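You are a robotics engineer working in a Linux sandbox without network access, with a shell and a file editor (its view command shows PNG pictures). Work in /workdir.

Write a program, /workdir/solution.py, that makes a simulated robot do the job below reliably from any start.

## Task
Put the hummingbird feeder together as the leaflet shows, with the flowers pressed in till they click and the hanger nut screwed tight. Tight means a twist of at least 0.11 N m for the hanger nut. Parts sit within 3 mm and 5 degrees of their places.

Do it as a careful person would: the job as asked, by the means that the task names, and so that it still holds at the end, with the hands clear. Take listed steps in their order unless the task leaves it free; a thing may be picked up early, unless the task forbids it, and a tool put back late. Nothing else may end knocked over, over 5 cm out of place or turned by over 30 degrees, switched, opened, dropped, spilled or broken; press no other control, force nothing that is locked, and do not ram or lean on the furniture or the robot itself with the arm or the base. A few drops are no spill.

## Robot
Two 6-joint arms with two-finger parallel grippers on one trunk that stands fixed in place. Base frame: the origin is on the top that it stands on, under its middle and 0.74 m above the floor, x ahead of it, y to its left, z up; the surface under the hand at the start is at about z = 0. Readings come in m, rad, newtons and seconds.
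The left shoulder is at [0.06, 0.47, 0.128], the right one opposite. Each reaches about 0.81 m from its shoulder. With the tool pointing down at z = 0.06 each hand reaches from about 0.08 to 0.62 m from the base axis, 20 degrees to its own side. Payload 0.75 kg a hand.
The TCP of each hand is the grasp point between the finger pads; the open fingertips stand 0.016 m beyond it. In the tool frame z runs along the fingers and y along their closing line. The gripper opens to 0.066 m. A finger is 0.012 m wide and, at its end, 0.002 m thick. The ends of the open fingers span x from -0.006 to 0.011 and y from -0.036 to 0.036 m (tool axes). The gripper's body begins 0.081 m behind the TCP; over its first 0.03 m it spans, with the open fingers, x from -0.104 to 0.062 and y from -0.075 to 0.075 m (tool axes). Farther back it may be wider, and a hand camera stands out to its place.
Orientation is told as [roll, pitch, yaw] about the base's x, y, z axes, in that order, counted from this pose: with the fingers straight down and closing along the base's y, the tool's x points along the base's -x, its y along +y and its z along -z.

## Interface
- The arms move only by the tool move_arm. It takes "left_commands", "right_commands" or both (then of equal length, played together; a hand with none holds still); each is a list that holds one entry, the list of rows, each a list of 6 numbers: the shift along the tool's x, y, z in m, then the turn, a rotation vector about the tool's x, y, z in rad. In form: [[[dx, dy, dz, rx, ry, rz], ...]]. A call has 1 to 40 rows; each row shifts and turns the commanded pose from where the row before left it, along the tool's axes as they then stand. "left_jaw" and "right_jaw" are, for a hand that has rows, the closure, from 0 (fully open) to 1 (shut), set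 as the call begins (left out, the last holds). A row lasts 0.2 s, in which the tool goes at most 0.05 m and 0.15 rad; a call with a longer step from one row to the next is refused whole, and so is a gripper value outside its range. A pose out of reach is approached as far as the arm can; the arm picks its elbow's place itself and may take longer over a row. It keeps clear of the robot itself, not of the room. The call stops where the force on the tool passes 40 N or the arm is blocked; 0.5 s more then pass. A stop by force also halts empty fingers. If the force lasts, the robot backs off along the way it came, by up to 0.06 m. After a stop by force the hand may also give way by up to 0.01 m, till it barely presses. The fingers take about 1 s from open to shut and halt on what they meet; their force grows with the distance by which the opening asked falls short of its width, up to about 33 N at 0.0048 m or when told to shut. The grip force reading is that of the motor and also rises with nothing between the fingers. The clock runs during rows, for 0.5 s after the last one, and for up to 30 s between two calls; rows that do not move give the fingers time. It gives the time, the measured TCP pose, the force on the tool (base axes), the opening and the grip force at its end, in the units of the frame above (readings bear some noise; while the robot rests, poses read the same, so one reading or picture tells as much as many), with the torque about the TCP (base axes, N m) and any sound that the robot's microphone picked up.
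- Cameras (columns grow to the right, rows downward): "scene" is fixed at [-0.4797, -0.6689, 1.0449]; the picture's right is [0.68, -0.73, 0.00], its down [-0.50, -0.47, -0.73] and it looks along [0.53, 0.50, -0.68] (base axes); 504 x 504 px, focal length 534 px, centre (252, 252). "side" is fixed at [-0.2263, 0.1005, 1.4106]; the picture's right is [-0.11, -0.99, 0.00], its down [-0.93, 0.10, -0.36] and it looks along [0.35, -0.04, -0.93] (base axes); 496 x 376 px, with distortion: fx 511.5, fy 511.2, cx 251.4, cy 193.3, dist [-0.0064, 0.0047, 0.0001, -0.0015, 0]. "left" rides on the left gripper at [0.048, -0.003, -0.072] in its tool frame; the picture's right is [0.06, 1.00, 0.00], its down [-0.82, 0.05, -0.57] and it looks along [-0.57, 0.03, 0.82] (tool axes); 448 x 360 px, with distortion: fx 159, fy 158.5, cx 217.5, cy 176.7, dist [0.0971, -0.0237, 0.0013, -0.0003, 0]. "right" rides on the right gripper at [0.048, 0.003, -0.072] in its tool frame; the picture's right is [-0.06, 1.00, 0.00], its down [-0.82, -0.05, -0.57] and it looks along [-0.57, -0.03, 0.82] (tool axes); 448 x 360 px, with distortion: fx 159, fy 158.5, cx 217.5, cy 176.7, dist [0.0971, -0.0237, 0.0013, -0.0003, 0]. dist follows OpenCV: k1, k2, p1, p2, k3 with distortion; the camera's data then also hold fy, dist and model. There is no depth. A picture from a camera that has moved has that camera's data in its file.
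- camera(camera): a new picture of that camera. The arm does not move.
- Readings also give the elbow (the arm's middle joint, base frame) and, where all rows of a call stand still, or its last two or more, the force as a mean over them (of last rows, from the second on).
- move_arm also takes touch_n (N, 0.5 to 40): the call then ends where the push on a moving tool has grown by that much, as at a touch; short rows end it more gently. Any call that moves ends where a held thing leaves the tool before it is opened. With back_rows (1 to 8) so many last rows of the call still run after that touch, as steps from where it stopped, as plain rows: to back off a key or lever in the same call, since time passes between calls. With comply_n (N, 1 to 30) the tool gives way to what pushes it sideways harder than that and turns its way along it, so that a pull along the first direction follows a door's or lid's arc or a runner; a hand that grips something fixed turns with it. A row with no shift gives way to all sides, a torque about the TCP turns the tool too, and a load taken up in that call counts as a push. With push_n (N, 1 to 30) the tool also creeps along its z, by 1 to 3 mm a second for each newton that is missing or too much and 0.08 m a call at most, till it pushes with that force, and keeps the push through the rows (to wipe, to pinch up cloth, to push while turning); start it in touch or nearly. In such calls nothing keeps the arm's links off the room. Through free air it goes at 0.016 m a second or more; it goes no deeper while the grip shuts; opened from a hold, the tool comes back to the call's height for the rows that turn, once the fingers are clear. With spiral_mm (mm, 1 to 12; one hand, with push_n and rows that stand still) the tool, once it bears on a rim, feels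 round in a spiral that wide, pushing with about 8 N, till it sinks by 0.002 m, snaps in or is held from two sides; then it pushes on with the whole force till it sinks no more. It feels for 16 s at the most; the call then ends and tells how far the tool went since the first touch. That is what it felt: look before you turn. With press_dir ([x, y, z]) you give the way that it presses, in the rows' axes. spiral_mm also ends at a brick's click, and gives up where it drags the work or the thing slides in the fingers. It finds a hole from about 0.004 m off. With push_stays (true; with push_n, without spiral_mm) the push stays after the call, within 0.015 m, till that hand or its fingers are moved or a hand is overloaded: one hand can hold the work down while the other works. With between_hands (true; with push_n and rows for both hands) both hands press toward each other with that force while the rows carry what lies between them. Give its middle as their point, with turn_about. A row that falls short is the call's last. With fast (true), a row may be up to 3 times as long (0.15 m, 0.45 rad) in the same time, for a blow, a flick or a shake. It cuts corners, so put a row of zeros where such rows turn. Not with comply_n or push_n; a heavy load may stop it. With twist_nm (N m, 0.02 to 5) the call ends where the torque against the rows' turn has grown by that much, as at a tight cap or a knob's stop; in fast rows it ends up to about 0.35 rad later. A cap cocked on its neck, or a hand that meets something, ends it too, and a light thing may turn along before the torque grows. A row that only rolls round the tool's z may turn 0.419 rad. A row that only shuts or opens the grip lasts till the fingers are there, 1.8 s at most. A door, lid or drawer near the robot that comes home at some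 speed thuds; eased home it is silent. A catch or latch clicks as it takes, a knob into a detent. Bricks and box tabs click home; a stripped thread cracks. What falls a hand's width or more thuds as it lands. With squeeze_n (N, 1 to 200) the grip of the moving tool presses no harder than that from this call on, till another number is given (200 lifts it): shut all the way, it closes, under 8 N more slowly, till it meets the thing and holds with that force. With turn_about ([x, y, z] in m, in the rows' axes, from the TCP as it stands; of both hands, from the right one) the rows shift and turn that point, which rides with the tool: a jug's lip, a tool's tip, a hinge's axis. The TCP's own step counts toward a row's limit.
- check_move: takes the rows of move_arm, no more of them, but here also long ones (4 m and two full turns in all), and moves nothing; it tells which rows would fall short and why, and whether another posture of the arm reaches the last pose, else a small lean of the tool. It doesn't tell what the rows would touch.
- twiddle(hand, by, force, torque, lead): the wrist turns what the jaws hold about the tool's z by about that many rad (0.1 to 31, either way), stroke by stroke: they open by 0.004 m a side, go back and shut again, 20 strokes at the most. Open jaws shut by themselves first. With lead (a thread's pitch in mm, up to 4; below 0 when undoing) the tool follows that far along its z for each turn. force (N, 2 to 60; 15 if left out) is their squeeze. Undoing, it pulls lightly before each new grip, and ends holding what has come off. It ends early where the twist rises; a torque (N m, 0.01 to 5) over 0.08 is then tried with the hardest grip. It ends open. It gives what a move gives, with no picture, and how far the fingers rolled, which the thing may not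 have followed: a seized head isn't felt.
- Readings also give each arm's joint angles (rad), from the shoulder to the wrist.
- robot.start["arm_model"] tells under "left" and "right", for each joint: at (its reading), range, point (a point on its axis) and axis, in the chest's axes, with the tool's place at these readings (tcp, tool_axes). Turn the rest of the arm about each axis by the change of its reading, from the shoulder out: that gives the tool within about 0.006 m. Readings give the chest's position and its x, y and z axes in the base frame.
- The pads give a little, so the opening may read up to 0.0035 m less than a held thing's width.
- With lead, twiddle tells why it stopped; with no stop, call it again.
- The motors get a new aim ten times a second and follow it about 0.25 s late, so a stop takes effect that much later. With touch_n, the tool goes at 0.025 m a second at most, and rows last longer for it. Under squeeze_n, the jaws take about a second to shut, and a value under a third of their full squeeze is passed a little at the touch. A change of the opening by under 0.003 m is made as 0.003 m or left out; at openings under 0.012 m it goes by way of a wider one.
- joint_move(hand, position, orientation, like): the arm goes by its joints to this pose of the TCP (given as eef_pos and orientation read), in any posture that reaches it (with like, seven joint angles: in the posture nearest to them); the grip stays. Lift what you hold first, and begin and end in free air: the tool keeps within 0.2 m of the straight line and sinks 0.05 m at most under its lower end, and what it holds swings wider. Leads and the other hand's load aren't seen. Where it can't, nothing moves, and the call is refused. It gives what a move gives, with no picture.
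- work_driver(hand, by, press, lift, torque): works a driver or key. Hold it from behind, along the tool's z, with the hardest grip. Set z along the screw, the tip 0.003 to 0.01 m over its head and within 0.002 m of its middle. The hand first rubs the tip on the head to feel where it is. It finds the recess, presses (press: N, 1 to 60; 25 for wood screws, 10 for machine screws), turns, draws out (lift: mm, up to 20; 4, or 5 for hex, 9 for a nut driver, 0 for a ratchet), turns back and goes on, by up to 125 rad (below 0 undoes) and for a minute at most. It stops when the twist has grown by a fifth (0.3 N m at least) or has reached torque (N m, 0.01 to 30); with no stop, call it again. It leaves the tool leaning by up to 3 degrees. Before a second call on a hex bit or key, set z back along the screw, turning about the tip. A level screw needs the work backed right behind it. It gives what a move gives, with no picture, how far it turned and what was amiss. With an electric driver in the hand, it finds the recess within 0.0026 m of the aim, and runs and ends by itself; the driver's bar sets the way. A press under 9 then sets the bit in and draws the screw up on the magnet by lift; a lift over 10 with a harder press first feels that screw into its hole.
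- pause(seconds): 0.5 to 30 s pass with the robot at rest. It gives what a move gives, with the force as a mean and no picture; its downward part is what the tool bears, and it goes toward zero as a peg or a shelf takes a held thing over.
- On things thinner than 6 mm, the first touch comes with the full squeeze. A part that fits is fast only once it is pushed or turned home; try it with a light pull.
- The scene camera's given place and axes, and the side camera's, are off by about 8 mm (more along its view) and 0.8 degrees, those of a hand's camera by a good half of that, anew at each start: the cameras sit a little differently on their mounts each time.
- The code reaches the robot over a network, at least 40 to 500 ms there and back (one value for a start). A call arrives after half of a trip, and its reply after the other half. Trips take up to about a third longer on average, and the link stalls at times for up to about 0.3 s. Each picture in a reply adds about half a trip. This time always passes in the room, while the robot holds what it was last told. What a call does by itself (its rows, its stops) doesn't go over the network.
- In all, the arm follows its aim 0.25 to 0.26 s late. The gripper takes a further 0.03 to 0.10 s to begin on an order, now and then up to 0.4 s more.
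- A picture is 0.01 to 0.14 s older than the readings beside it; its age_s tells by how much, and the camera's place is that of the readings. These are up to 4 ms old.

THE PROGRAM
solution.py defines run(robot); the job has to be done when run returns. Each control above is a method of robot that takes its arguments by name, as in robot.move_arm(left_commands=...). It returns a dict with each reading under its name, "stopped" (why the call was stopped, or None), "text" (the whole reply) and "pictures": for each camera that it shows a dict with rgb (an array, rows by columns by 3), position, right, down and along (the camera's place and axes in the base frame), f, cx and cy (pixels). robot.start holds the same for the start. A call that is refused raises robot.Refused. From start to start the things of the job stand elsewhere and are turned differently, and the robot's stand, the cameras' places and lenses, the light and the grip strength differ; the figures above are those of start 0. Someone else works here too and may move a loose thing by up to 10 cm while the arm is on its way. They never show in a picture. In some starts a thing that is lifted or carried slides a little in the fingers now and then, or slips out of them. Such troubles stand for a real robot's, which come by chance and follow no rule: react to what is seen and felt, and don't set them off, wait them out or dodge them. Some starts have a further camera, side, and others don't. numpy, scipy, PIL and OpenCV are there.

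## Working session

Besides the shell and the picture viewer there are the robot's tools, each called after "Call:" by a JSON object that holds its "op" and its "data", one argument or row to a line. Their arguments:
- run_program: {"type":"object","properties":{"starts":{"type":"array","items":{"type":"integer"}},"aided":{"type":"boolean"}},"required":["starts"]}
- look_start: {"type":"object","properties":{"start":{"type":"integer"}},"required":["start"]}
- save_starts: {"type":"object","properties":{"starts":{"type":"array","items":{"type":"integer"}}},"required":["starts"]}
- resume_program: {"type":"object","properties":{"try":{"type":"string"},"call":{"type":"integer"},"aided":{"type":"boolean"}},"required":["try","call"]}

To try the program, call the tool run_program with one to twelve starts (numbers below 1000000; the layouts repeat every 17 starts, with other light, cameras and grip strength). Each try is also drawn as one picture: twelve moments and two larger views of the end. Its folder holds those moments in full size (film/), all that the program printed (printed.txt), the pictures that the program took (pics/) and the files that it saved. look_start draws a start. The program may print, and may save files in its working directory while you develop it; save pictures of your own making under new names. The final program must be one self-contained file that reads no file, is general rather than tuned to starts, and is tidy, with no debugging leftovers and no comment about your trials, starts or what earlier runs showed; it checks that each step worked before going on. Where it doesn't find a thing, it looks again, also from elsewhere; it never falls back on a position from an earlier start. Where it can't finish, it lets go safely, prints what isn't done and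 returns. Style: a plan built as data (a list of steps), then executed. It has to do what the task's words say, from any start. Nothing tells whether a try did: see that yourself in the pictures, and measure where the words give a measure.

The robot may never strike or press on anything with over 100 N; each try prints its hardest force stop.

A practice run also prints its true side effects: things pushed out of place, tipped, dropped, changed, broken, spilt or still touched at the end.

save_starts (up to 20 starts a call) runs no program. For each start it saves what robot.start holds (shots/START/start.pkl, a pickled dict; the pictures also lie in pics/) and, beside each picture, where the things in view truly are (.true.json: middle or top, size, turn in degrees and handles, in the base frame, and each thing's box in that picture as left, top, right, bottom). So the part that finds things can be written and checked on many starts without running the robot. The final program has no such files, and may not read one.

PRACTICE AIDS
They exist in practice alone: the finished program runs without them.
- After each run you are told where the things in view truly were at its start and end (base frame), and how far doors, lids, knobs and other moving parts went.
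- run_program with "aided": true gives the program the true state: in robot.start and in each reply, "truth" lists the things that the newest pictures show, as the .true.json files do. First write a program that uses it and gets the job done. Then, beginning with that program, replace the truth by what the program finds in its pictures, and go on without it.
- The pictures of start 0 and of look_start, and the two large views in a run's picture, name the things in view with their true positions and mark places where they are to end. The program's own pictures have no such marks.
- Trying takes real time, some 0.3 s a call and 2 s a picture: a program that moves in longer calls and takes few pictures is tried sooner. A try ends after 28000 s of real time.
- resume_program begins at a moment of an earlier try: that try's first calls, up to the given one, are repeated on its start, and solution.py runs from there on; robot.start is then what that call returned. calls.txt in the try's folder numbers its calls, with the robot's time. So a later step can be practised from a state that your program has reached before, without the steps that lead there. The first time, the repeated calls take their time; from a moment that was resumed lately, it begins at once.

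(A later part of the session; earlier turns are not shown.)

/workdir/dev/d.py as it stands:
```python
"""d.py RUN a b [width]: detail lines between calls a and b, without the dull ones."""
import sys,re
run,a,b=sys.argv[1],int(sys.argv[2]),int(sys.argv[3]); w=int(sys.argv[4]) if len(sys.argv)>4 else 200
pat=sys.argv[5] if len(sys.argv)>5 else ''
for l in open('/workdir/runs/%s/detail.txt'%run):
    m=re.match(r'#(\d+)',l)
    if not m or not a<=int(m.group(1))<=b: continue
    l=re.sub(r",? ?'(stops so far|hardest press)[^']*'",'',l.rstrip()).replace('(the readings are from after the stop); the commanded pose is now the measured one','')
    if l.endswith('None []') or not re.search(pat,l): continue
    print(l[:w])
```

Call:
{"op": "run_program", "data": {
  "starts": [96,101,102,103,104,105,106,107,108,109,110,111],
  "aided": true
}}

```text
start 96: the program ran to its end; ended at 1369 s after 932 calls; force stops 0; side effects: none; picture: runs/045_start96/film.png
truly, at the start (base frame, m): feeder basin middle [0.38, 0.022, 0.097], turned -97.0 degrees; feeder cover middle [0.17, 0.227, 0.014], turned -75.0 degrees; nectar tube middle [0.37, 0.271, 0.043], turned 50.0 degrees; tube stopper middle [0.328, 0.411, 0.009], turned 78.0 degrees; rain shade middle [0.562, -0.252, 0.021], turned 12.0 degrees; ant moat middle [0.364, -0.324, 0.011], turned -164.0 degrees; feeding flower middle [0.225, 0.063, 0.013], turned -82.0 degrees; feeding flower middle [0.349, -0.201, 0.013], turned -49.0 degrees; feeding flower middle [0.187, -0.171, 0.013], turned 50.0 degrees; feeding flower middle [0.307, -0.451, 0.013], turned -21.0 degrees; feeding flower middle [0.17, -0.269, 0.009], turned -9.0 degrees; hanger nut middle [0.067, -0.282, 0.014], turned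 -93.0 degrees; flower rack middle [0.253, -0.206, 0.011], turned -89.0 degrees; leaflet middle [0.624, 0.231, 0.133], turned -86.0 degrees
truly, at the end (base frame, m): feeder basin middle [0.369, 0.129, 0.097], turned 81.0 degrees; feeder cover middle [0.368, 0.128, 0.032], turned 149.0 degrees; nectar tube middle [0.369, 0.128, 0.073], turned 42.0 degrees; tube stopper middle [0.368, 0.127, 0.117], turned -37.0 degrees; rain shade middle [0.368, 0.127, 0.139], turned 25.0 degrees; ant moat middle [0.369, 0.128, 0.171], turned 6.0 degrees; feeding flower middle [0.343, 0.087, 0.033], turned 102.0 degrees; feeding flower middle [0.364, 0.176, 0.033], turned 133.0 degrees; feeding flower middle [0.412, 0.147, 0.033], turned 60.0 degrees; feeding flower middle [0.321, 0.139, 0.033], turned -121.0 degrees; feeding flower middle [0.4, 0.092, 0.033], turned -46.0 degrees; hanger nut middle [0.369, 0.128, 0.2], turned 115.0 degrees
#541 Setback: the right arm was stopped on its way
The feeder is put together.

start 101: the program ran to its end; ended at 1468 s after 901 calls; force stops 0; side effects: none; picture: runs/045_start101/film.png
truly, at the start (base frame, m): feeder basin middle [0.41, 0.121, 0.097], turned -94.0 degrees; feeder cover middle [0.241, 0.33, 0.014], turned 26.0 degrees; nectar tube middle [0.417, 0.279, 0.043], turned -121.0 degrees; tube stopper middle [0.442, 0.459, 0.009], turned -69.0 degrees; rain shade middle [0.5, -0.111, 0.021], turned 97.0 degrees; ant moat middle [0.14, -0.344, 0.011], turned -89.0 degrees; feeding flower middle [0.165, 0.159, 0.013], turned 173.0 degrees; feeding flower middle [0.265, 0.148, 0.013], turned -67.0 degrees; feeding flower middle [0.459, -0.265, 0.013], turned -125.0 degrees; feeding flower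 middle [0.277, -0.33, 0.013], turned 52.0 degrees; feeding flower middle [0.189, -0.061, 0.013], turned -173.0 degrees; hanger nut middle [0.39, -0.301, 0.014], turned -33.0 degrees; flower rack middle [0.26, -0.085, 0.011], turned -90.0 degrees; leaflet middle [0.629, 0.301, 0.133], turned -91.0 degrees
truly, at the end (base frame, m): feeder basin middle [0.4, 0.15, 0.097], turned -178.0 degrees; feeder cover middle [0.401, 0.15, 0.032], turned 109.0 degrees; nectar tube middle [0.401, 0.15, 0.073], turned -159.0 degrees; tube stopper middle [0.401, 0.15, 0.117], turned 62.0 degrees; rain shade middle [0.401, 0.15, 0.139], turned 77.0 degrees; ant moat middle [0.401, 0.15, 0.171], turned 142.0 degrees; feeding flower middle [0.429, 0.189, 0.033], turned 79.0 degrees; feeding flower middle [0.372, 0.188, 0.033], turned 178.0 degrees; feeding flower middle [0.355, 0.134, 0.033], turned 165.0 degrees; feeding flower middle [0.401, 0.102, 0.033], turned 19.0 degrees; feeding flower middle [0.447, 0.135, 0.033], turned 40.0 degrees; hanger nut middle [0.401, 0.15, 0.2], turned 110.0 degrees
The feeder is put together.

start 102: the program ran to its end; ended at 1351 s after 981 calls; force stops 0; side effects: none; picture: runs/045_start102/film.png
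truly, at the start (base frame, m): feeder basin middle [0.361, 0.019, 0.097], turned -89.0 degrees; feeder cover middle [0.384, 0.259, 0.014], turned -126.0 degrees; nectar tube middle [0.229, 0.282, 0.043], turned -33.0 degrees; tube stopper middle [0.214, 0.419, 0.009], turned 100.0 degrees; rain shade middle [0.513, -0.276, 0.021], turned 132.0 degrees; ant moat middle [0.167, -0.239, 0.011], turned 109.0 degrees; feeding flower middle [0.18, -0.147, 0.013], turned 135.0 degrees; feeding flower middle [0.17, -0.326, 0.013], turned -78.0 degrees; feeding flower middle [0.365, -0.368, 0.013], turned -115.0 degrees; feeding flower middle [0.504, -0.061, 0.013], turned -59.0 degrees; feeding flower middle [0.322, -0.294, 0.013], turned -163.0 degrees; hanger nut middle [0.278, -0.418, 0.014], turned -64.0 degrees; flower rack middle [0.26, -0.185, 0.011], turned -90.0 degrees; leaflet middle [0.628, 0.24, 0.133], turned -93.0 degrees
truly, at the end (base frame, m): feeder basin middle [0.338, 0.056, 0.097], turned 152.0 degrees; feeder cover middle [0.34, 0.057, 0.032], turned 81.0 degrees; nectar tube middle [0.34, 0.056, 0.073], turned 20.0 degrees; tube stopper middle [0.34, 0.055, 0.117], turned -25.0 degrees; rain shade middle [0.34, 0.055, 0.139], turned 172.0 degrees; ant moat middle [0.34, 0.056, 0.171], turned 19.0 degrees; feeding flower middle [0.332, 0.104, 0.033], turned -129.0 degrees; feeding flower middle [0.373, 0.022, 0.033], turned -131.0 degrees; feeding flower middle [0.317, 0.014, 0.033], turned -129.0 degrees; feeding flower middle [0.383, 0.078, 0.033], turned -93.0 degrees; hanger nut middle [0.339, 0.056, 0.2], turned -78.0 degrees
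#708 Setback: the left wrist was stopped
The feeder is put together.

start 103: the program ran to its end; ended at 1449 s after 844 calls; force stops 0; side effects: none; picture: runs/045_start103/film.png
truly, at the start (base frame, m): feeder basin middle [0.355, -0.141, 0.097], turned -90.0 degrees; feeder cover middle [0.373, 0.092, 0.014], turned -126.0 degrees; nectar tube middle [0.183, 0.059, 0.043], turned -111.0 degrees; tube stopper middle [0.205, 0.238, 0.009], turned -110.0 degrees; rain shade middle [0.524, -0.349, 0.021], turned -91.0 degrees; ant moat middle [0.361, -0.496, 0.011], turned 85.0 degrees; feeding flower middle [0.172, -0.094, 0.013], turned 96.0 degrees; feeding flower middle [0.42, -0.521, 0.013], turned 0.0 degrees; feeding flower middle [0.465, -0.476, 0.013], turned 167.0 degrees; feeding flower middle [0.478, -0.231, 0.013], turned 109.0 degrees; feeding flower middle [0.345, -0.298, 0.013], turned -17.0 degrees; hanger nut middle [0.076, -0.239, 0.014], turned -168.0 degrees; flower rack middle [0.248, -0.341, 0.011], turned -89.0 degrees; leaflet middle [0.657, 0.032, 0.133], turned -91.0 degrees
truly, at the end (base frame, m): feeder basin middle [0.354, -0.145, 0.097], turned -95.0 degrees; feeder cover middle [0.354, -0.145, 0.032], turned -169.0 degrees; nectar tube middle [0.354, -0.144, 0.073], turned -152.0 degrees; tube stopper middle [0.355, -0.144, 0.117], turned -30.0 degrees; rain shade middle [0.355, -0.144, 0.139], turned -81.0 degrees; ant moat middle [0.355, -0.144, 0.171], turned 135.0 degrees; feeding flower middle [0.363, -0.192, 0.033], turned 79.0 degrees; feeding flower middle [0.401, -0.15, 0.033], turned -137.0 degrees; feeding flower middle [0.312, -0.168, 0.033], turned 102.0 degrees; feeding flower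 middle [0.319, -0.112, 0.033], turned 76.0 degrees; feeding flower middle [0.374, -0.101, 0.033], turned 17.0 degrees; hanger nut middle [0.354, -0.144, 0.2], turned 27.0 degrees; flower rack middle [0.248, -0.341, 0.011], turned -89.0 degrees
The feeder is put together.

start 104: the program ran to its end; ended at 1532 s after 944 calls; force stops 0; side effects: none; picture: runs/045_start104/film.png
truly, at the start (base frame, m): feeder basin middle [0.287, 0.017, 0.097], turned -161.0 degrees; feeder cover middle [0.219, 0.345, 0.014], turned 105.0 degrees; nectar tube middle [0.16, 0.188, 0.043], turned -91.0 degrees; tube stopper middle [0.401, 0.265, 0.009], turned 75.0 degrees; rain shade middle [0.373, -0.202, 0.021], turned -177.0 degrees; ant moat middle [0.038, -0.301, 0.011], turned 105.0 degrees; feeding flower middle [0.302, -0.409, 0.013], turned -107.0 degrees; feeding flower middle [0.321, -0.49, 0.013], turned -35.0 degrees; feeding flower middle [0.122, -0.247, 0.013], turned -5.0 degrees; feeding flower middle [0.11, -0.328, 0.013], turned 92.0 degrees; feeding flower middle [0.251, -0.498, 0.013], turned 71.0 degrees; hanger nut middle [0.238, -0.442, 0.014], turned -28.0 degrees; leaflet middle [0.595, 0.149, 0.133], turned -87.0 degrees; flower rack middle [0.21, -0.235, 0.011], turned -90.0 degrees
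truly, at the end (base frame, m): feeder basin middle [0.297, 0.059, 0.097], turned -21.0 degrees; feeder cover middle [0.297, 0.06, 0.032], turned 52.0 degrees; nectar tube middle [0.297, 0.061, 0.073], turned -79.0 degrees; tube stopper middle [0.297, 0.06, 0.117], turned 23.0 degrees; rain shade middle [0.296, 0.06, 0.139], turned -170.0 degrees; ant moat middle [0.296, 0.06, 0.171], turned -7.0 degrees; feeding flower middle [0.31, 0.014, 0.033], turned 92.0 degrees; feeding flower middle [0.257, 0.034, 0.033], turned 153.0 degrees; feeding flower middle [0.314, 0.105, 0.033], turned 70.0 degrees; feeding flower middle [0.345, 0.058, 0.033], turned 29.0 degrees; feeding flower middle [0.26, 0.09, 0.033], turned -171.0 degrees; hanger nut middle [0.296, 0.06, 0.2], turned -79.0 degrees; flower rack middle [0.21, -0.235, 0.011], turned -90.0 degrees
#69 Setback: the left arm was stopped on its way
The feeder is put together.

start 105: the program ran to its end; ended at 1380 s after 939 calls; force stops 0; side effects: none; picture: runs/045_start105/film.png
truly, at the start (base frame, m): feeder basin middle [0.394, -0.064, 0.097], turned -75.0 degrees; feeder cover middle [0.167, 0.26, 0.014], turned -112.0 degrees; nectar tube middle [0.344, 0.299, 0.043], turned -81.0 degrees; tube stopper middle [0.355, 0.139, 0.009], turned 0.0 degrees; rain shade middle [0.53, -0.296, 0.021], turned -103.0 degrees; ant moat middle [0.063, -0.231, 0.011], turned 80.0 degrees; feeding flower middle [0.31, -0.394, 0.013], turned 168.0 degrees; feeding flower middle [0.321, -0.524, 0.013], turned -73.0 degrees; feeding flower middle [0.47, -0.444, 0.013], turned -168.0 degrees; feeding flower middle [0.205, -0.186, 0.013], turned 91.0 degrees; feeding flower middle [0.342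, -0.327, 0.013], turned -167.0 degrees; hanger nut middle [0.412, -0.507, 0.014], turned -11.0 degrees; flower rack middle [0.26, -0.285, 0.011], turned -90.0 degrees; leaflet middle [0.651, 0.091, 0.133], turned -87.0 degrees
truly, at the end (base frame, m): feeder basin middle [0.405, -0.143, 0.097], turned 65.0 degrees; feeder cover middle [0.406, -0.144, 0.032], turned 136.0 degrees; nectar tube middle [0.405, -0.144, 0.073], turned -89.0 degrees; tube stopper middle [0.405, -0.144, 0.117], turned 46.0 degrees; rain shade middle [0.405, -0.144, 0.139], turned -91.0 degrees; ant moat middle [0.405, -0.144, 0.171], turned -39.0 degrees; feeding flower middle [0.453, -0.136, 0.033], turned -145.0 degrees; feeding flower middle [0.363, -0.123, 0.033], turned 34.0 degrees; feeding flower middle [0.372, -0.178, 0.033], turned -16.0 degrees; feeding flower middle [0.413, -0.097, 0.033], turned -47.0 degrees; feeding flower middle [0.428, -0.187, 0.033], turned 143.0 degrees; hanger nut middle [0.405, -0.144, 0.2], turned -152.0 degrees; flower rack middle [0.26, -0.285, 0.011], turned -90.0 degrees
The feeder is put together.

start 106: the program ran to its end; ended at 1361 s after 869 calls; force stops 0; side effects: none; picture: runs/045_start106/film.png
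truly, at the start (base frame, m): feeder basin middle [0.267, 0.026, 0.097], turned -89.0 degrees; feeder cover middle [0.205, 0.286, 0.014], turned 9.0 degrees; nectar tube middle [0.226, 0.453, 0.043], turned 165.0 degrees; tube stopper middle [0.344, 0.294, 0.009], turned -90.0 degrees; rain shade middle [0.557, -0.24, 0.021], turned -175.0 degrees; ant moat middle [0.435, -0.453, 0.011], turned 94.0 degrees; feeding flower middle [0.111, -0.286, 0.013], turned -57.0 degrees; feeding flower middle [0.136, -0.054, 0.013], turned 146.0 degrees; feeding flower middle [0.257, -0.14, 0.013], turned 54.0 degrees; feeding flower middle [0.196, -0.452, 0.013], turned -114.0 degrees; feeding flower middle [0.397, -0.14, 0.013], turned -94.0 degrees; hanger nut middle [0.303, -0.382, 0.014], turned -46.0 degrees; leaflet middle [0.539, 0.147, 0.133], turned -88.0 degrees; flower rack middle [0.287, -0.223, 0.011], turned -99.0 degrees
truly, at the end (base frame, m): feeder basin middle [0.264, 0.03, 0.097], turned -160.0 degrees; feeder cover middle [0.265, 0.03, 0.032], turned 55.0 degrees; nectar tube middle [0.265, 0.031, 0.073], turned 156.0 degrees; tube stopper middle [0.266, 0.031, 0.117], turned 38.0 degrees; rain shade middle [0.266, 0.031, 0.139], turned -122.0 degrees; ant moat middle [0.266, 0.031, 0.171], turned -26.0 degrees; feeding flower middle [0.279, 0.076, 0.033], turned 2.0 degrees; feeding flower middle [0.313, 0.031, 0.033], turned 83.0 degrees; feeding flower middle [0.225, 0.058, 0.033], turned 25.0 degrees; feeding flower middle [0.281, -0.015, 0.033], turned 171.0 degrees; feeding flower middle [0.227, 0.001, 0.033], turned -33.0 degrees; hanger nut middle [0.265, 0.031, 0.2], turned 97.0 degrees; flower rack middle [0.287, -0.223, 0.011], turned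 -99.0 degrees
The feeder is put together.

start 107: the program ran to its end; ended at 971 s after 679 calls; force stops 0; side effects: none; picture: runs/045_start107/film.png
truly, at the start (base frame, m): feeder basin middle [0.333, 0.029, 0.097], turned -98.0 degrees; feeder cover middle [0.197, 0.243, 0.014], turned 79.0 degrees; nectar tube middle [0.203, 0.453, 0.043], turned -178.0 degrees; tube stopper middle [0.345, 0.458, 0.009], turned -86.0 degrees; rain shade middle [0.496, -0.204, 0.021], turned 88.0 degrees; ant moat middle [0.343, -0.364, 0.011], turned -7.0 degrees; feeding flower middle [0.171, -0.364, 0.013], turned 55.0 degrees; feeding flower middle [0.183, -0.001, 0.013], turned 47.0 degrees; feeding flower middle [0.203, -0.225, 0.013], turned 35.0 degrees; feeding flower middle [0.193, -0.126, 0.013], turned 19.0 degrees; feeding flower middle [0.312, -0.218, 0.013], turned 41.0 degrees; hanger nut middle [0.247, -0.4, 0.014], turned 144.0 degrees; flower rack middle [0.26, -0.185, 0.011], turned -90.0 degrees; leaflet middle [0.619, 0.239, 0.133], turned -83.0 degrees
truly, at the end (base frame, m): feeder basin middle [0.33, 0.061, 0.097], turned -25.0 degrees; feeder cover middle [0.329, 0.062, 0.033], turned -174.0 degrees; nectar tube middle [0.33, 0.061, 0.074], turned -58.0 degrees; tube stopper middle [0.329, 0.061, 0.118], turned 34.0 degrees; rain shade middle [0.329, 0.061, 0.14], turned 99.0 degrees; ant moat middle [0.329, 0.061, 0.171], turned 155.0 degrees; feeding flower middle [0.285, 0.042, 0.033], turned -108.0 degrees; feeding flower middle [0.297, 0.097, 0.033], turned 119.0 degrees; feeding flower middle [0.334, 0.014, 0.033], turned -45.0 degrees; feeding flower middle [0.353, 0.103, 0.033], turned -110.0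 degrees; feeding flower middle [0.376, 0.052, 0.033], turned 37.0 degrees; hanger nut middle [0.247, -0.4, 0.014], turned 144.0 degrees
#244 Setback: the flower doesn't go in
#635 Setback: the right hand met something
#643 Setback: the right hand met something
#651 Setback: the right hand met something
#659 Setback: the right hand met something
#667 Setback: the right hand met something
#675 Setback: the right hand met something
Not done: screw the hanger nut tight

start 108: the program ran to its end; ended at 1160 s after 810 calls; force stops 0; side effects: none; picture: runs/045_start108/film.png
truly, at the start (base frame, m): feeder basin middle [0.251, -0.03, 0.097], turned -87.0 degrees; feeder cover middle [0.215, 0.181, 0.014], turned -88.0 degrees; nectar tube middle [0.045, 0.14, 0.043], turned 150.0 degrees; tube stopper middle [0.129, 0.339, 0.009], turned -43.0 degrees; rain shade middle [0.439, -0.259, 0.021], turned -99.0 degrees; ant moat middle [0.407, -0.395, 0.011], turned 24.0 degrees; feeding flower middle [0.119, -0.065, 0.013], turned -6.0 degrees; feeding flower middle [0.301, -0.405, 0.013], turned -70.0 degrees; feeding flower middle [0.066, -0.206, 0.013], turned 16.0 degrees; feeding flower middle [0.071, -0.318, 0.013], turned -64.0 degrees; feeding flower middle [0.308, -0.48, 0.013], turned 123.0 degrees; hanger nut middle [0.001, -0.305, 0.014], turned -3.0 degrees; leaflet middle [0.496, 0.145, 0.133], turned -91.0 degrees; flower rack middle [0.16, -0.235, 0.011], turned -90.0 degrees
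truly, at the end (base frame, m): feeder basin middle [0.249, -0.032, 0.097], turned -98.0 degrees; feeder cover middle [0.251, -0.031, 0.032], turned -99.0 degrees; nectar tube middle [0.25, -0.031, 0.073], turned 159.0 degrees; tube stopper middle [0.25, -0.032, 0.117], turned 40.0 degrees; rain shade middle [0.25, -0.032, 0.139], turned -106.0 degrees; ant moat middle [0.25, -0.032, 0.171], turned 56.0 degrees; feeding flower middle [0.272, 0.011, 0.033], turned 17.0 degrees; feeding flower middle [0.216, 0.002, 0.033], turned -45.0 degrees; feeding flower middle [0.258, -0.079, 0.033], turned -44.0 degrees; feeding flower middle [0.208, -0.053, 0.033], turned 62.0 degrees; feeding flower middle [0.298, -0.039, 0.033], turned 64.0 degrees; hanger nut middle [0.249, -0.031, 0.2], turned 52.0 degrees; flower rack middle [0.16, -0.235, 0.011], turned -90.0 degrees
#490 Setback: the nut slipped out of the fingers
The feeder is put together.

start 109: the program ran to its end; ended at 1478 s after 884 calls; force stops 0; side effects: none; picture: runs/045_start109/film.png
truly, at the start (base frame, m): feeder basin middle [0.37, 0.02, 0.097], turned -95.0 degrees; feeder cover middle [0.439, 0.382, 0.014], turned -1.0 degrees; nectar tube middle [0.398, 0.229, 0.043], turned -170.0 degrees; tube stopper middle [0.269, 0.39, 0.009], turned -156.0 degrees; rain shade middle [0.457, -0.182, 0.021], turned 89.0 degrees; ant moat middle [0.275, -0.33, 0.011], turned 90.0 degrees; feeding flower middle [0.12, -0.224, 0.013], turned 36.0 degrees; feeding flower middle [0.269, -0.254, 0.013], turned -105.0 degrees; feeding flower middle [0.217, -0.392, 0.013], turned -69.0 degrees; feeding flower middle [0.207, -0.002, 0.013], turned -2.0 degrees; feeding flower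 middle [0.454, -0.316, 0.013], turned 66.0 degrees; hanger nut middle [0.346, -0.449, 0.014], turned -56.0 degrees; flower rack middle [0.202, -0.173, 0.011], turned -75.0 degrees; leaflet middle [0.644, 0.142, 0.133], turned -88.0 degrees
truly, at the end (base frame, m): feeder basin middle [0.338, 0.084, 0.097], turned -173.0 degrees; feeder cover middle [0.34, 0.084, 0.032], turned -101.0 degrees; nectar tube middle [0.34, 0.084, 0.073], turned -146.0 degrees; tube stopper middle [0.339, 0.084, 0.117], turned -65.0 degrees; rain shade middle [0.339, 0.083, 0.139], turned 92.0 degrees; ant moat middle [0.339, 0.083, 0.171], turned -24.0 degrees; feeding flower middle [0.363, 0.126, 0.033], turned 176.0 degrees; feeding flower middle [0.296, 0.064, 0.033], turned 84.0 degrees; feeding flower middle [0.345, 0.036, 0.033], turned -117.0 degrees; feeding flower middle [0.387, 0.075, 0.033], turned -48.0 degrees; feeding flower middle [0.307, 0.119, 0.033], turned -156.0 degrees; hanger nut middle [0.339, 0.084, 0.2], turned 112.0 degrees
The feeder is put together.

start 110: the program ran to its end; ended at 1232 s after 869 calls; force stops 0; side effects: none; picture: runs/045_start110/film.png
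truly, at the start (base frame, m): feeder basin middle [0.355, 0.059, 0.097], turned -90.0 degrees; feeder cover middle [0.251, 0.307, 0.014], turned -93.0 degrees; nectar tube middle [0.106, 0.314, 0.043], turned 65.0 degrees; tube stopper middle [0.448, 0.207, 0.009], turned -124.0 degrees; rain shade middle [0.512, -0.173, 0.021], turned -118.0 degrees; ant moat middle [0.473, -0.359, 0.011], turned 119.0 degrees; feeding flower middle [0.194, 0.053, 0.013], turned -4.0 degrees; feeding flower middle [0.481, 0.11, 0.013], turned 12.0 degrees; feeding flower middle [0.327, -0.165, 0.013], turned 76.0 degrees; feeding flower middle [0.219, -0.289, 0.013], turned 108.0 degrees; feeding flower middle [0.175, -0.175, 0.013], turned -100.0 degrees; hanger nut middle [0.303, -0.351, 0.014], turned -141.0 degrees; flower rack middle [0.207, -0.122, 0.011], turned -70.0 degrees; leaflet middle [0.64, 0.293, 0.133], turned -89.0 degrees
truly, at the end (base frame, m): feeder basin middle [0.355, 0.092, 0.097], turned 81.0 degrees; feeder cover middle [0.356, 0.09, 0.032], turned 79.0 degrees; nectar tube middle [0.356, 0.09, 0.073], turned 141.0 degrees; tube stopper middle [0.356, 0.091, 0.117], turned -139.0 degrees; rain shade middle [0.356, 0.091, 0.139], turned -124.0 degrees; ant moat middle [0.356, 0.091, 0.171], turned -82.0 degrees; feeding flower middle [0.399, 0.11, 0.033], turned -20.0 degrees; feeding flower middle [0.332, 0.048, 0.033], turned 168.0 degrees; feeding flower middle [0.35, 0.138, 0.033], turned -106.0 degrees; feeding flower middle [0.309, 0.1, 0.033], turned -35.0 degrees; feeding flower middle [0.388, 0.055, 0.033], turned 103.0 degrees; hanger nut middle [0.355, 0.091, 0.2], turned 109.0 degrees
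The feeder is put together.

start 111: the program ran to its end; ended at 1174 s after 824 calls; force stops 0; side effects: none; picture: runs/045_start111/film.png
truly, at the start (base frame, m): feeder basin middle [0.376, 0.133, 0.097], turned -90.0 degrees; feeder cover middle [0.228, 0.368, 0.014], turned 97.0 degrees; nectar tube middle [0.314, 0.544, 0.043], turned 180.0 degrees; tube stopper middle [0.363, 0.353, 0.009], turned -120.0 degrees; rain shade middle [0.53, -0.181, 0.021], turned -76.0 degrees; ant moat middle [0.507, -0.012, 0.011], turned -151.0 degrees; feeding flower middle [0.161, 0.04, 0.013], turned -85.0 degrees; feeding flower middle [0.261, -0.27, 0.013], turned -178.0 degrees; feeding flower middle [0.434, -0.028, 0.013], turned 174.0 degrees; feeding flower middle [0.153, -0.241, 0.013], turned 106.0 degrees; feeding flower middle [0.224, 0.093, 0.013], turned 57.0 degrees; hanger nut middle [0.429, -0.347, 0.014], turned -44.0 degrees; flower rack middle [0.227, -0.123, 0.011], turned -102.0 degrees; leaflet middle [0.656, 0.338, 0.133], turned -89.0 degrees
truly, at the end (base frame, m): feeder basin middle [0.374, 0.13, 0.097], turned -21.0 degrees; feeder cover middle [0.373, 0.13, 0.032], turned -166.0 degrees; nectar tube middle [0.373, 0.129, 0.073], turned 100.0 degrees; tube stopper middle [0.373, 0.13, 0.117], turned 179.0 degrees; rain shade middle [0.373, 0.129, 0.139], turned -66.0 degrees; ant moat middle [0.373, 0.129, 0.171], turned -150.0 degrees; feeding flower middle [0.391, 0.174, 0.033], turned 56.0 degrees; feeding flower middle [0.421, 0.126, 0.033], turned -109.0 degrees; feeding flower middle [0.384, 0.083, 0.033], turned -63.0 degrees; feeding flower middle [0.332, 0.105, 0.033], turned -66.0 degrees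; feeding flower middle [0.336, 0.161, 0.033], turned 136.0 degrees; hanger nut middle [0.373, 0.13, 0.2], turned -56.0 degrees
The feeder is put together.
```

```bash
cd /workdir/dev; wc -l /tmp/mk.log; python3 d.py 045_start107 624 660 230
```

```text
38 /tmp/mk.log
#629 look right w55.7 sh0.99 mo1.00 MISS
#629 LEFT moat@basin p[  0.5  -0.4 160.3] tilt 0.8 az -146 spin 5.7 sup 1.00/0.97 TRUE [329, 61, 171] foot 0.16 tilt 0
#629 STEP put the ant moat on True t 857.3 real 75 cpu 3
#633 look right w49.9 nu0.65 MISS
#633 APPROACH nut@table p[ 260.  -413.2   13.9] tilt 88.2 az 131 spin 3.0 sup 0.65/1.00 TRUE [247, -400, 14] foot 0.0 tilt 90 right pitch -40 final False q [ 1.18 -0.17  2.58 -0.69  1.15  2.48]
#634   t=877.8 move_arm None ["right hand out of reach, approached as far as the arm can: row 4 (row 4: the arm would meet the robot's body; short by 0.005 m and 0.0 rad)"]
#635   t=878.5 move_arm None ["right hand out of reach, approached as far as the arm can: row 1 (row 1: the arm would meet the robot's body; short by 0.011 m and 0.017 rad)"]
#635 SETBACK the right hand met something ['screw', 'bring', 'grip', 'settle', 'correct']
#641 look right w49.9 nu0.69 MISS
#641 APPROACH nut@table p[ 260.1 -413.1   13.9] tilt 87.3 az 132 spin 1.9 sup 0.69/1.00 TRUE [247, -400, 14] foot 0.0 tilt 90 right pitch -39 final False q [ 1.17 -0.16  2.58 -0.71  1.15  2.45]
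#642   t=894.6 move_arm None ["right hand out of reach, approached as far as the arm can: row 4 (row 4: the arm would meet the robot's body; short by 0.005 m and 0.0 rad)"]
#643   t=895.4 move_arm None ["right hand out of reach, approached as far as the arm can: row 1 (row 1: the arm would meet the robot's body; short by 0.009 m and 0.017 rad)"]
#643 SETBACK the right hand met something ['screw', 'bring', 'grip', 'settle', 'correct']
#649 look right w49.9 nu0.68 MISS
#649 APPROACH nut@table p[ 260.1 -413.1   13.8] tilt 86.6 az 132 spin 1.0 sup 0.68/1.00 TRUE [247, -400, 14] foot 0.0 tilt 90 right pitch -45 final False q [ 1.15 -0.18  2.59 -0.69  1.14  2.42]
#650   t=911.3 move_arm None ["right hand out of reach, approached as far as the arm can: row 3 (row 3: the arm would meet the robot's body; short by 0.008 m and 0.017 rad)"]
#651   t=912.1 move_arm None ["right hand out of reach, approached as far as the arm can: row 1 (row 1: the arm would meet the robot's body; short by 0.012 m and 0.052 rad)"]
#651 SETBACK the right hand met something ['screw', 'bring', 'grip', 'settle', 'correct']
#657 look right w49.9 nu0.72 MISS
#657 APPROACH nut@table p[ 260.2 -413.    13.8] tilt 86.1 az 132 spin 0.7 sup 0.72/1.00 TRUE [247, -400, 14] foot 0.0 tilt 90 right pitch -38 final False q [ 1.22 -0.09  2.58 -0.74  1.18  2.55]
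#658   t=928.2 move_arm None ["right hand out of reach, approached as far as the arm can: row 4 (row 4: the arm would meet the robot's body; short by 0.004 m and 0.017 rad)"]
#659   t=928.9 move_arm None ["right hand out of reach, approached as far as the arm can: row 1 (row 1: the arm would meet the robot's body; short by 0.008 m and 0.035 rad)"]
#659 SETBACK the right hand met something ['screw', 'bring', 'grip', 'settle', 'correct']
```

```bash
cd /workdir/dev; cat src/70_arm.py; sed -n 1,230p src/85_job.py
```

```text
# ---------------------------------------------------------------- moving an arm

USUAL_SAG, USUAL_SLACK = np.array([[0, -11, -10, 0, 0, 0], [7, 8, 9, 4, 5, 7]]) * 1e-3
STIFFNESS, ELBOW = np.array([43, 290, 240, 10, 37, 10]), 2
CARE = np.array([1, 1, 0.6, 0.04, 0.04, 0.02])  # how much shifts and turns of the tool count against each other


class Setback(Exception):
    """A step didn't work out and may be tried again."""


class Arm:
    """Steers one arm in its joints, each of which trails its aim by a friction lag that is learnt on the way."""

    def __init__(self, robot, world, hand):
        self.robot, self.world, self.hand, self.rig = robot, world, hand, world.rigs[hand]
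        self.reply, self.aim, self.synced, self.picture = robot.start, self.rig.q.copy(), False, None
        self.sag, self.slack, self.sounds = USUAL_SAG.copy(), USUAL_SLACK.copy(), ''

    @property
    def q(self):
        return self.rig.q

    @property
    def tool(self):
        return self.rig.world()

    @property
    def load(self):
        return next((thing for thing in self.world.known() if thing.holder is self.rig), None)

    def reading(self, name):
        return self.reply[f'{self.hand}_{name}']

    def take(self, reply):
        """Takes in the robot's reply; false if the arm didn't get through its rows."""
        self.reply, self.rig.play, self.rig.q = reply, np.zeros(6), read_joints(reply, self.hand)
        self.rig.read(read_tool(reply, self.hand))
        self.rig.opening = self.reading('grip_width')
        self.sounds += ' '.join(line for line in reply['text'].lower().splitlines() if 'sound' in line or 'hear' in line)
        if reply['stopped'] or 'out of reach' in reply['text']:
            self.aim, self.synced = self.q.copy(), False
            return False
        return True

    def send(self, aims, jaw=None, **options):
        """Commands the poses of these joint angles, a row each; false if the robot stopped on the way."""
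        for first in range(0, len(aims), 40):
            part = aims[first:first + 40]
            T = linkage(self.rig.shoulder, np.r_[[self.aim], part])[2]
            steps = inv(T[:-1]) @ T[1:]
            options[self.hand + '_commands'] = [np.c_[pos(steps), log_rot(rot(steps))].round(9).tolist()]
            if jaw is not None:
                options[self.hand + '_jaw'] = float(np.clip(jaw, 0, 1))
            try:
                reply = self.robot.move_arm(**options)
            except self.robot.Refused as refusal:
                raise Setback(f'a move was refused: {refusal}') from None
            self.aim = part[-1].copy()
            if not self.take(reply):
                return False
        return True

    def wait(self, rows=1, **options):
        return self.send(np.tile(self.aim, (rows, 1)), **options)

    def sync(self):
        """Makes the commanded pose known again after a stop, by commanding the present pose outright."""
        q = self.q.copy()
        T = linkage(self.rig.shoulder, q)[2]
        try:
            reply = self.robot.joint_move(hand=self.hand, position=pos(T).tolist(), like=np.insert(q * mirror(self.hand), 2, 0).tolist(),
                                          orientation=Rotation.from_matrix(rot(T) @ TOOL_DOWN).as_euler('xyz').tolist())
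        except self.robot.Refused:
            return
        self.aim, self.synced = q, True
        self.take(reply)

    def steer(self, targets, lead=1.0, free=True, **options):
        """Leads the joints through these angles, with each aim ahead by the lag for the way that the joint turns.
        A move that isn't free may end on something, and teaches the lags only if it gets down to its end."""
        lag = np.clip(self.aim - self.q, self.sag - self.slack, self.sag + self.slack)
        way, turned_at, aims = np.zeros(6), self.q.copy(), []
        for target, later in zip(targets, np.r_[targets[1:], targets[-1:]]):
            moving = np.abs(later - turned_at) > 0.0012
            way, turned_at = np.where(moving, np.sign(later - turned_at), way), np.where(moving, later, turned_at)
            aims.append(target + np.where(way != 0, self.sag + way * self.slack * lead, lag))
        done = self.send(subdivide(self.rig.shoulder, self.aim, np.array(aims)), **options)
        if done and (free or np.diff(pos(self.rig.chain(np.array([targets[-1], self.q]))[2])[:, 2]) < 0.0015):
            short = np.clip(targets[-1] - self.q, -0.012, 0.012) * (way != 0)
            self.sag = np.clip(self.sag + 0.4 * short, USUAL_SAG - 0.02, USUAL_SAG + 0.02)
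            self.slack = np.clip(self.slack + 0.1 * short * way, 0.4 * USUAL_SLACK, 2 * USUAL_SLACK)
        return done

    def miss(self, goal, point=np.zeros(3)):
        """The shift and the turn that would take a point of the tool to where a goal pose has it."""
        return np.r_[apply(goal, point) - apply(self.tool, point), log_rot(rot(goal) @ rot(self.tool).T)]

    def near(self, goal, far, angle):
        off = self.miss(goal)
        return np.linalg.norm(off[:3]) < far and np.linalg.norm(off[3:]) < angle

    def correct(self, goal, point, free=True):
        """A small step that takes a point of the tool to its place, with as little motion of the joints as will do.
        The elbow moves in jerks, so it keeps still unless it has more than a jerk to go."""
        points, axes, T = self.rig.chain(self.q)
        J = twists(axes, points - apply(T, point)) * CARE[:, None]
        step = damped(J, self.miss(goal, point) * CARE)
        if abs(step[ELBOW]) < 0.02:
            step = damped(J * (np.arange(6) != ELBOW), self.miss(goal, point) * CARE)
        if not self.steer((self.q + step)[None], lead=0.9, free=free):
            raise Setback(f'the {self.hand} hand met something')

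    def settle(self, goal, within, point, tries=3):
        for _ in range(tries):
            if np.linalg.norm(self.miss(goal, point) * CARE) > within:
                self.correct(goal, point)

    def sink(self, level, point, depth):
        """Lowers a point of the tool to a depth under a level pose, in small steps that also correct its drift;
        gives the pose in which something began to bear it, if anything did."""
        aim = height = lowest = -self.miss(level, point)[2]
        touch, least = self.tool, self.reading('force')[2]
        while height > -depth:
            aim = min(aim, height) - 0.002
            self.correct(shifted(level, UP * aim), point, free=False)
            height, force = -self.miss(level, point)[2], self.reading('force')[2]
            if height < lowest - 0.0007 and height - aim < 0.012:
                lowest, touch, least = height, self.tool, min(least, force)
            elif force > max(4.5, least + 1.5) or height - aim > 0.009:
                return touch
        return None

    def line(self, goal, step=0.012, **options):
        """Moves the tool straight to a pose, about a step a row and gently at the end."""
        T = self.tool
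        spin = log_rot(rot(goal) @ rot(T).T)
        share = easing(max(np.linalg.norm(pos(goal) - pos(T)) / step, np.linalg.norm(spin) / 0.1))
        targets = self.rig.joints_for(pose(pos(T) + share * (pos(goal) - pos(T)), exp_rot(share * spin) @ rot(T)), self.q)
        room = Space(self.world, self.rig).arm_room(np.r_[[self.q], targets])
        if room.min() < min(room[0], 0) - 0.006:
            raise Setback(f'the {self.hand} arm has no room')
        return self.steer(targets, **options)

    def press(self, force, point, about=None):
        """Has a point of the tool push down with a force, by the joints' stiffness; about are the joint angles to keep to."""
        q = self.q if about is None else about
        points, axes, T = self.rig.chain(q)
        give = -force * np.cross(axes, apply(T, point) - points)[:, 2] / STIFFNESS
        aim = q + self.sag + give + self.slack * np.clip(give / self.slack, -1, 1)
        return self.send(subdivide(self.rig.shoulder, self.aim, np.linspace(self.aim, aim, 4)[1:]))

    def roll(self, angle):
        """Turns the last joint alone; gives the torque that this joint then bears."""
        turned = self.aim + np.eye(6)[5] * angle
        if not self.send(np.linspace(self.aim, turned, 2 + int(abs(angle) / 0.4))[1:]):
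            raise Setback(f'the {self.hand} wrist was stopped')
        return -axis_of(read_tool(self.reply, self.hand)) @ self.reading('ft_torque')

    def open(self, opening=FULL_OPENING):
        for _ in range(4):
            if self.rig.opening < opening - 0.003:
                self.wait(2 + int((opening - self.rig.opening) / 0.015), jaw=1 - opening / FULL_OPENING)

    def shut(self):
        self.wait(3 + int(self.rig.opening / 0.02), jaw=1)

    def balls(self):
        """The fingers and their load."""
        balls, load = finger_balls(self.rig.opening), self.load
        if load is None:
            return balls
        inside = filling(load.shape)
        return np.r_[balls, np.c_[apply(load.local, inside[:, :3]), inside[:, 3]]]

    def filled(self, kind):
        """Whether the fingers stand as far apart as they do on such a part."""
        return max(FITS[kind].width - 0.006, 0.001) < self.rig.opening < FITS[kind].width + 0.003

    def travel(self, q, **options):
        """Goes round all obstacles to these joint angles."""
        if not self.synced:
            self.sync()
        route = find_route(Space(self.world, self.rig), self.q, q, self.balls())
        if route is None:
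            raise Setback(f'the {self.hand} arm has no free way')
        pace = 0.035 if self.load else 0.05
        for a, b in zip(route, route[1:]):
            share = easing(max(np.linalg.norm((b - a) * JOINT_LEVERS) / pace, np.abs(b - a).max() / 0.14))
            if not self.steer(a + share * (b - a), **options):
                raise Setback(f'the {self.hand} arm was stopped on its way')

    def snap(self):
        """A picture from the hand's camera, once the arm is at rest."""
        self.wait()
        data = self.robot.camera(camera=self.hand)['pictures'][self.hand]
        self.rig.note_mount(read_tool(self.reply, self.hand), told_pose(data))
        return data

    def look(self):
        self.picture = self.world.observe(self.rig, self.snap())
        return self.picture


def damped(J, wanted):
    return np.linalg.solve(J.T @ J + 1e-4 * np.eye(6), J.T @ wanted)


def easing(steps):
    """Shares of a way, about so many steps long, that slow down towards its end."""
    pace = np.r_[0.5, np.ones(int(steps)), [0.5, 0.2] if steps > 1 else []]
    return np.cumsum(pace)[:, None] / pace.sum()


def subdivide(shoulder, first, aims):
    """Puts in rows wherever a step would be longer than the robot takes."""
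    aims = np.r_[[first], aims]
    T = linkage(shoulder, aims)[2]
    steps = inv(T[:-1]) @ T[1:]
    counts = 1 + np.maximum(np.linalg.norm(pos(steps), axis=1) / 0.046, np.linalg.norm(log_rot(rot(steps)), axis=1) / 0.138).astype(int)
    return np.concatenate([np.linspace(a, b, count + 1)[1:] for a, b, count in zip(aims, aims[1:], counts)])


# ---------------------------------------------------------------- handling the parts

SPOTS = level_grid([-0.004] * 2, [0.0042] * 2, 0.0005).reshape(-1, 3)
WRIST_TURN = 2.8
CLOSE = 0.28  # the range from which a camera can judge how a part lies
TIP, EYE_FOOT = UP * TIP_Z, NUT_BODY[-1][1] * MM
TIGHT = 0.33  # N m at the wrist: the twist asked for, the wrist's own friction and a margin


def next_peck(misses):
    """The offset at which a hole is likeliest to be hit, after misses at some others."""
    def catch(spots):
        return np.exp(-(cdist(SPOTS[:, :2], spots[:, :2]) / 0.0015) ** 2)

    chance = np.exp(-(np.linalg.norm(SPOTS, axis=1) / 0.0024) ** 2) * (1 - 0.85 * catch(misses)).prod(1)
    return SPOTS[(chance @ catch(SPOTS)).argmax()]


class Job:
    """The two arms at work on the feeder."""

    def __init__(self, robot):
        self.robot, self.world = robot, World(robot.start)
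        self.arms = {hand: Arm(robot, self.world, hand) for hand in HANDS}
        self.turned = 0.0  # how far the nut has been screwed on

    def other(self, arm):
        return next(a for a in self.arms.values() if a is not arm)

    def park(self, arm):
        if np.abs(arm.q - PARKED * mirror(arm.hand)).max() > 0.1:
            arm.travel(PARKED * mirror(arm.hand))

    # Looking

    def look_round(self):
        """Finds the parts, the leaflet and the rack, and learns the arms' errors on the way."""
        world, shots = self.world, []
        for arm in self.arms.values():
            world.observe(arm.rig, self.robot.start['pictures'][arm.hand])
            arm.line(shifted(arm.tool, np.array([-0.03, 0, max(0.28 - pos(arm.tool)[2], 0.01)])), 0.03)
        for arm in self.arms.values():
            self.park(arm)
        for arm in self.arms.values():
            for q in survey_joints(arm.rig):
                arm.steer(between(arm.q, q, 0.06))
                shots.append((arm.rig, arm.snap()))
                world.observe(*shots[-1])
            arm.steer(between(arm.q, PARKED * mirror(arm.hand), 0.06))
        review(world, shots)
        if forget_drawings(world):
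            review(world, shots)
        for arm in self.arms.values():
            arm.take(arm.reply)

    def views(self, point, far, count):
        """Looks at a point from several sides, one after another."""
        world, taken = self.world, []
        options = [(arm, q) for arm in self.arms.values() for q in view_joints(Space(world, arm.rig, parked=True), point, far)]
        for _ in range(min(count, len(options))):
            def cost(option):
                arm, q = option
                way = unit(pos(arm.rig.chain(q)[2] @ arm.rig.eye()) - point)
                alike = max((way @ seen for seen in taken), default=0)
                return np.linalg.norm((q - arm.q) * JOINT_LEVERS) + 4 * max(alike - 0.5, 0)

            arm, q = min(options, key=cost)
            self.look_from(arm, q)
            taken.append(unit(pos(arm.rig.camera()) - point))
            yield arm

    def look_from(self, arm, q):
        self.park(self.other(arm))
        arm.travel(q)
        arm.look()

    def search(self, thing):
        """Looks for a part, one view after another: where it was last, at patches of its colour, all over the table."""
        world, visited = self.world, []
        last = [thing.place()] if thing.known else []
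        arms = sorted(self.arms.values(), key=lambda arm: sum(np.linalg.norm(arm.rig.shoulder - place) for place in last))
        lookouts = [(arm, q) for arm in arms for q in survey_joints(arm.rig)]
        while lookouts:
            places = [place for place in last + world.hints[thing.kind][::-1]
                      if all(np.linalg.norm(place - seen) > 0.05 for seen in visited)]
            if places and len(visited) < 5:
                visited.append(places[0])
                yield from self.views(places[0], 0.24, 2 + (len(visited) == 1))
                continue
            arm, q = lookouts.pop(0)
            if Space(world, arm.rig, parked=True).clearance(q, arm.balls()) > 0.015:
                self.look_from(arm, q)
                yield arm

    def find(self, thing):
        if not thing.sure and not any(thing.sure for _ in self.search(thing)):
            raise Setback(f"the {thing.kind} isn't to be seen")

    def study(self, thing):
        """Judges from close by how a loose part lies; true if that came off."""
        for arm in self.views(thing.place(), 0.2, 2):
            self.world.recheck(arm.rig, arm.picture, thing)
            if thing.judged_from < CLOSE:
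                return True
        return False

    # Taking and letting go

    def approach(self, thing, seat):
        """Brings a hand before a part and looks at it; gives the arm, its grasp and the seat that it serves, if any."""
        if any(arm.load for arm in self.arms.values()):
            raise Setback('a hand is still full')
        target, seen_by, blind = seat, None, 0
        for _ in range(8):
            if not thing.sure:
                self.find(thing)
                target, seen_by = seat, None
            _, hand, T = best_pick(self.world, thing, seat)
            if hand:
                target = seat
            elif target is not seat:
                _, hand, T = best_pick(self.world, thing, target)
            if not hand and thing.holder is None and thing.kind != 'basin':
                if thing.judged_from > CLOSE and self.study(thing):
                    continue
                target = best_stopover(self.world, thing, seat)
                _, hand, T = best_pick(self.world, thing, target)
            if not hand:
                break
            arm = self.arms[hand]
            if arm is seen_by and arm.near(backed(T), 0.02, 0.25):
                return arm, T, target
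            self.park(self.other(arm))
            opening = widest_opening(Space(self.world, arm.rig, [thing]), thing.kind, T)
            arm.travel(arm.rig.joints_for(backed(T)), jaw=1 - opening / FULL_OPENING)
            picture = arm.look()
            if thing.kind != 'basin':
                self.world.recheck(arm.rig, picture, thing)
                blind += thing.match is None
                thing.misses = int(thing.match is None and blind < 3)
                if thing.misses:
                    arm.rig.shun()
            seen_by = arm
        if thing.holder is None and thing.kind != 'basin' and thing.judged_from > CLOSE:
            thing.forget()
        raise Setback(f"the {thing.kind} can't be got at")

    def grip(self, thing, seat):
        """Closes a hand on a part; gives the arm and the seat to go to."""
        arm, T, target = self.approach(thing, seat)
        arm.open(widest_opening(Space(self.world, arm.rig, [thing]), thing.kind, T))
        arm.line(backed(T, 0.015))
        arm.settle(backed(T, 0.015), 2 * MM, PAD, tries=6)
        arm.line(T, 0.006)
        arm.settle(T, 1.2 * MM, PAD, tries=4)
        arm.shut()
        if not arm.filled(thing.kind):
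            self.let_go(arm, thing)
            arm.look()
            raise Setback(f"the {thing.kind} wasn't gripped")
        local = inv(arm.tool) @ thing.world()
        local = shifted(local, -apply(local, UP * FITS[thing.kind].grip) * [0, 1, 0])
        jolt = spread([1.5 * MM, 1.5 * MM, 0.8 * MM], [0.02, 0.02, 0.15], rot(arm.tool).T)
        self.world.put(thing, arm.rig, arm.tool @ local, pivoted(jolt, pos(local) - PAD))
        return arm, target

    def check_hold(self, arm, thing):
        """Sees how a part sits in the fingers."""
        arm.look()
        if not arm.filled(thing.kind):
            raise Setback(f'the {thing.kind} slipped out of the fingers')

    def lift(self, arm, thing):
        """Raises a part off what it lies on, or off the rod, unless it hangs free."""
        low = Space(self.world, arm.rig).room(arm.tool, arm.balls()) < 0.022
        height = max(LIFT * low, (ROD_TOP + 0.015 - thing.floor()) * on_rod(self.world, thing))
        if height > 0:
            arm.line(shifted(arm.tool, UP * height), 0.01)
        self.check_hold(arm, thing)

    def let_go(self, arm, thing):
        arm.open(opening_for(thing.kind))
        arm.line(backed(arm.tool), 0.012)

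    def put_down(self, arm, thing, frame):
        """Lowers a part on to the table and leaves it there."""
        T = frame @ inv(thing.local)
        arm.line(shifted(T, UP * 0.008), 0.008)
        arm.settle(shifted(T, UP * 0.008), MM, PAD)
        arm.line(shifted(T, -UP * 0.003), 0.003, free=False)
        R = thing.shape.settled(rot(frame))
        self.world.put(thing, None, thing.shape.resting(thing.place(), R), table_spread(thing.shape, R, 0.003, 0.1))
        self.let_go(arm, thing)
        self.world.recheck(arm.rig, arm.look(), thing)

    # Carrying

    def best_frame(self, arm, thing, seat):
        """The best of a seat's frames for the part as it is held."""
        tools = seat.frames @ inv(thing.local)
        merit = seat.rate(Space(self.world, arm.rig, [thing]), thing.kind, tools, margin=0.3)
        merit -= seat.costs + arm.rig.effort(arm.rig.joints_for(shifted(tools, UP * seat.rise)))
        if thing.kind == 'cover' and seat.final:
            merit[np.arange(len(merit)) % (len(SPINS) // 5) > 0] -= 2.5
        if not np.isfinite(merit).any():
            raise Setback(f"the {thing.kind} can't be put in its place as it is held")
        return seat.frames[merit.argmax()]

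    def sight(self, arm, thing, above):
        """Looks at the feeder past the part in the hand, from as near a pose of the tool as will do; true if it is seen."""
        rig, basin = arm.rig, self.world['basin']
        hidden = 1 - np.uint8(arm.picture.blocked)
        blank(hidden, rig.lens, apply(inv(rig.eye()) @ thing.local, thing.shape.hull))
        shifts = np.array([far * heading(spin) + UP * up for far in (0.03, 0.06, 0.1, 0.15, 0.2, 0.25)
                           for spin in SPINS[::2] for up in (-0.08, -0.04, 0.01, 0.06)])
        tools = shifted(above, shifts)
        uv = rig.lens.project(apply(inv(tools @ rig.eye()) @ basin.world(), basin.shape.hull[basin.shape.hull[:, 2] < 0.03][::3]))
        share = (rig.lens.inside(uv, 12) * sample(hidden, uv)).mean(1)
        q = rig.joints_for(tools)
        merit = np.minimum(share, 0.8) - 2 * np.linalg.norm(shifts, axis=1) - 0.5 * rig.distaste(q)
        merit[~in_range(q, 0.05) | (Space(self.world, rig).clearance(q, arm.balls()) < 0.02)] = -np.inf
        if np.isfinite(merit).any():
            arm.travel(q[merit.argmax()])
        self.check_hold(arm, thing)
        seen = any(part.match for part in basin.with_riders(self.world) if part.big)
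        if not seen:
            rig.shun()
        return seen

    def carry(self, arm, thing, seat):
```

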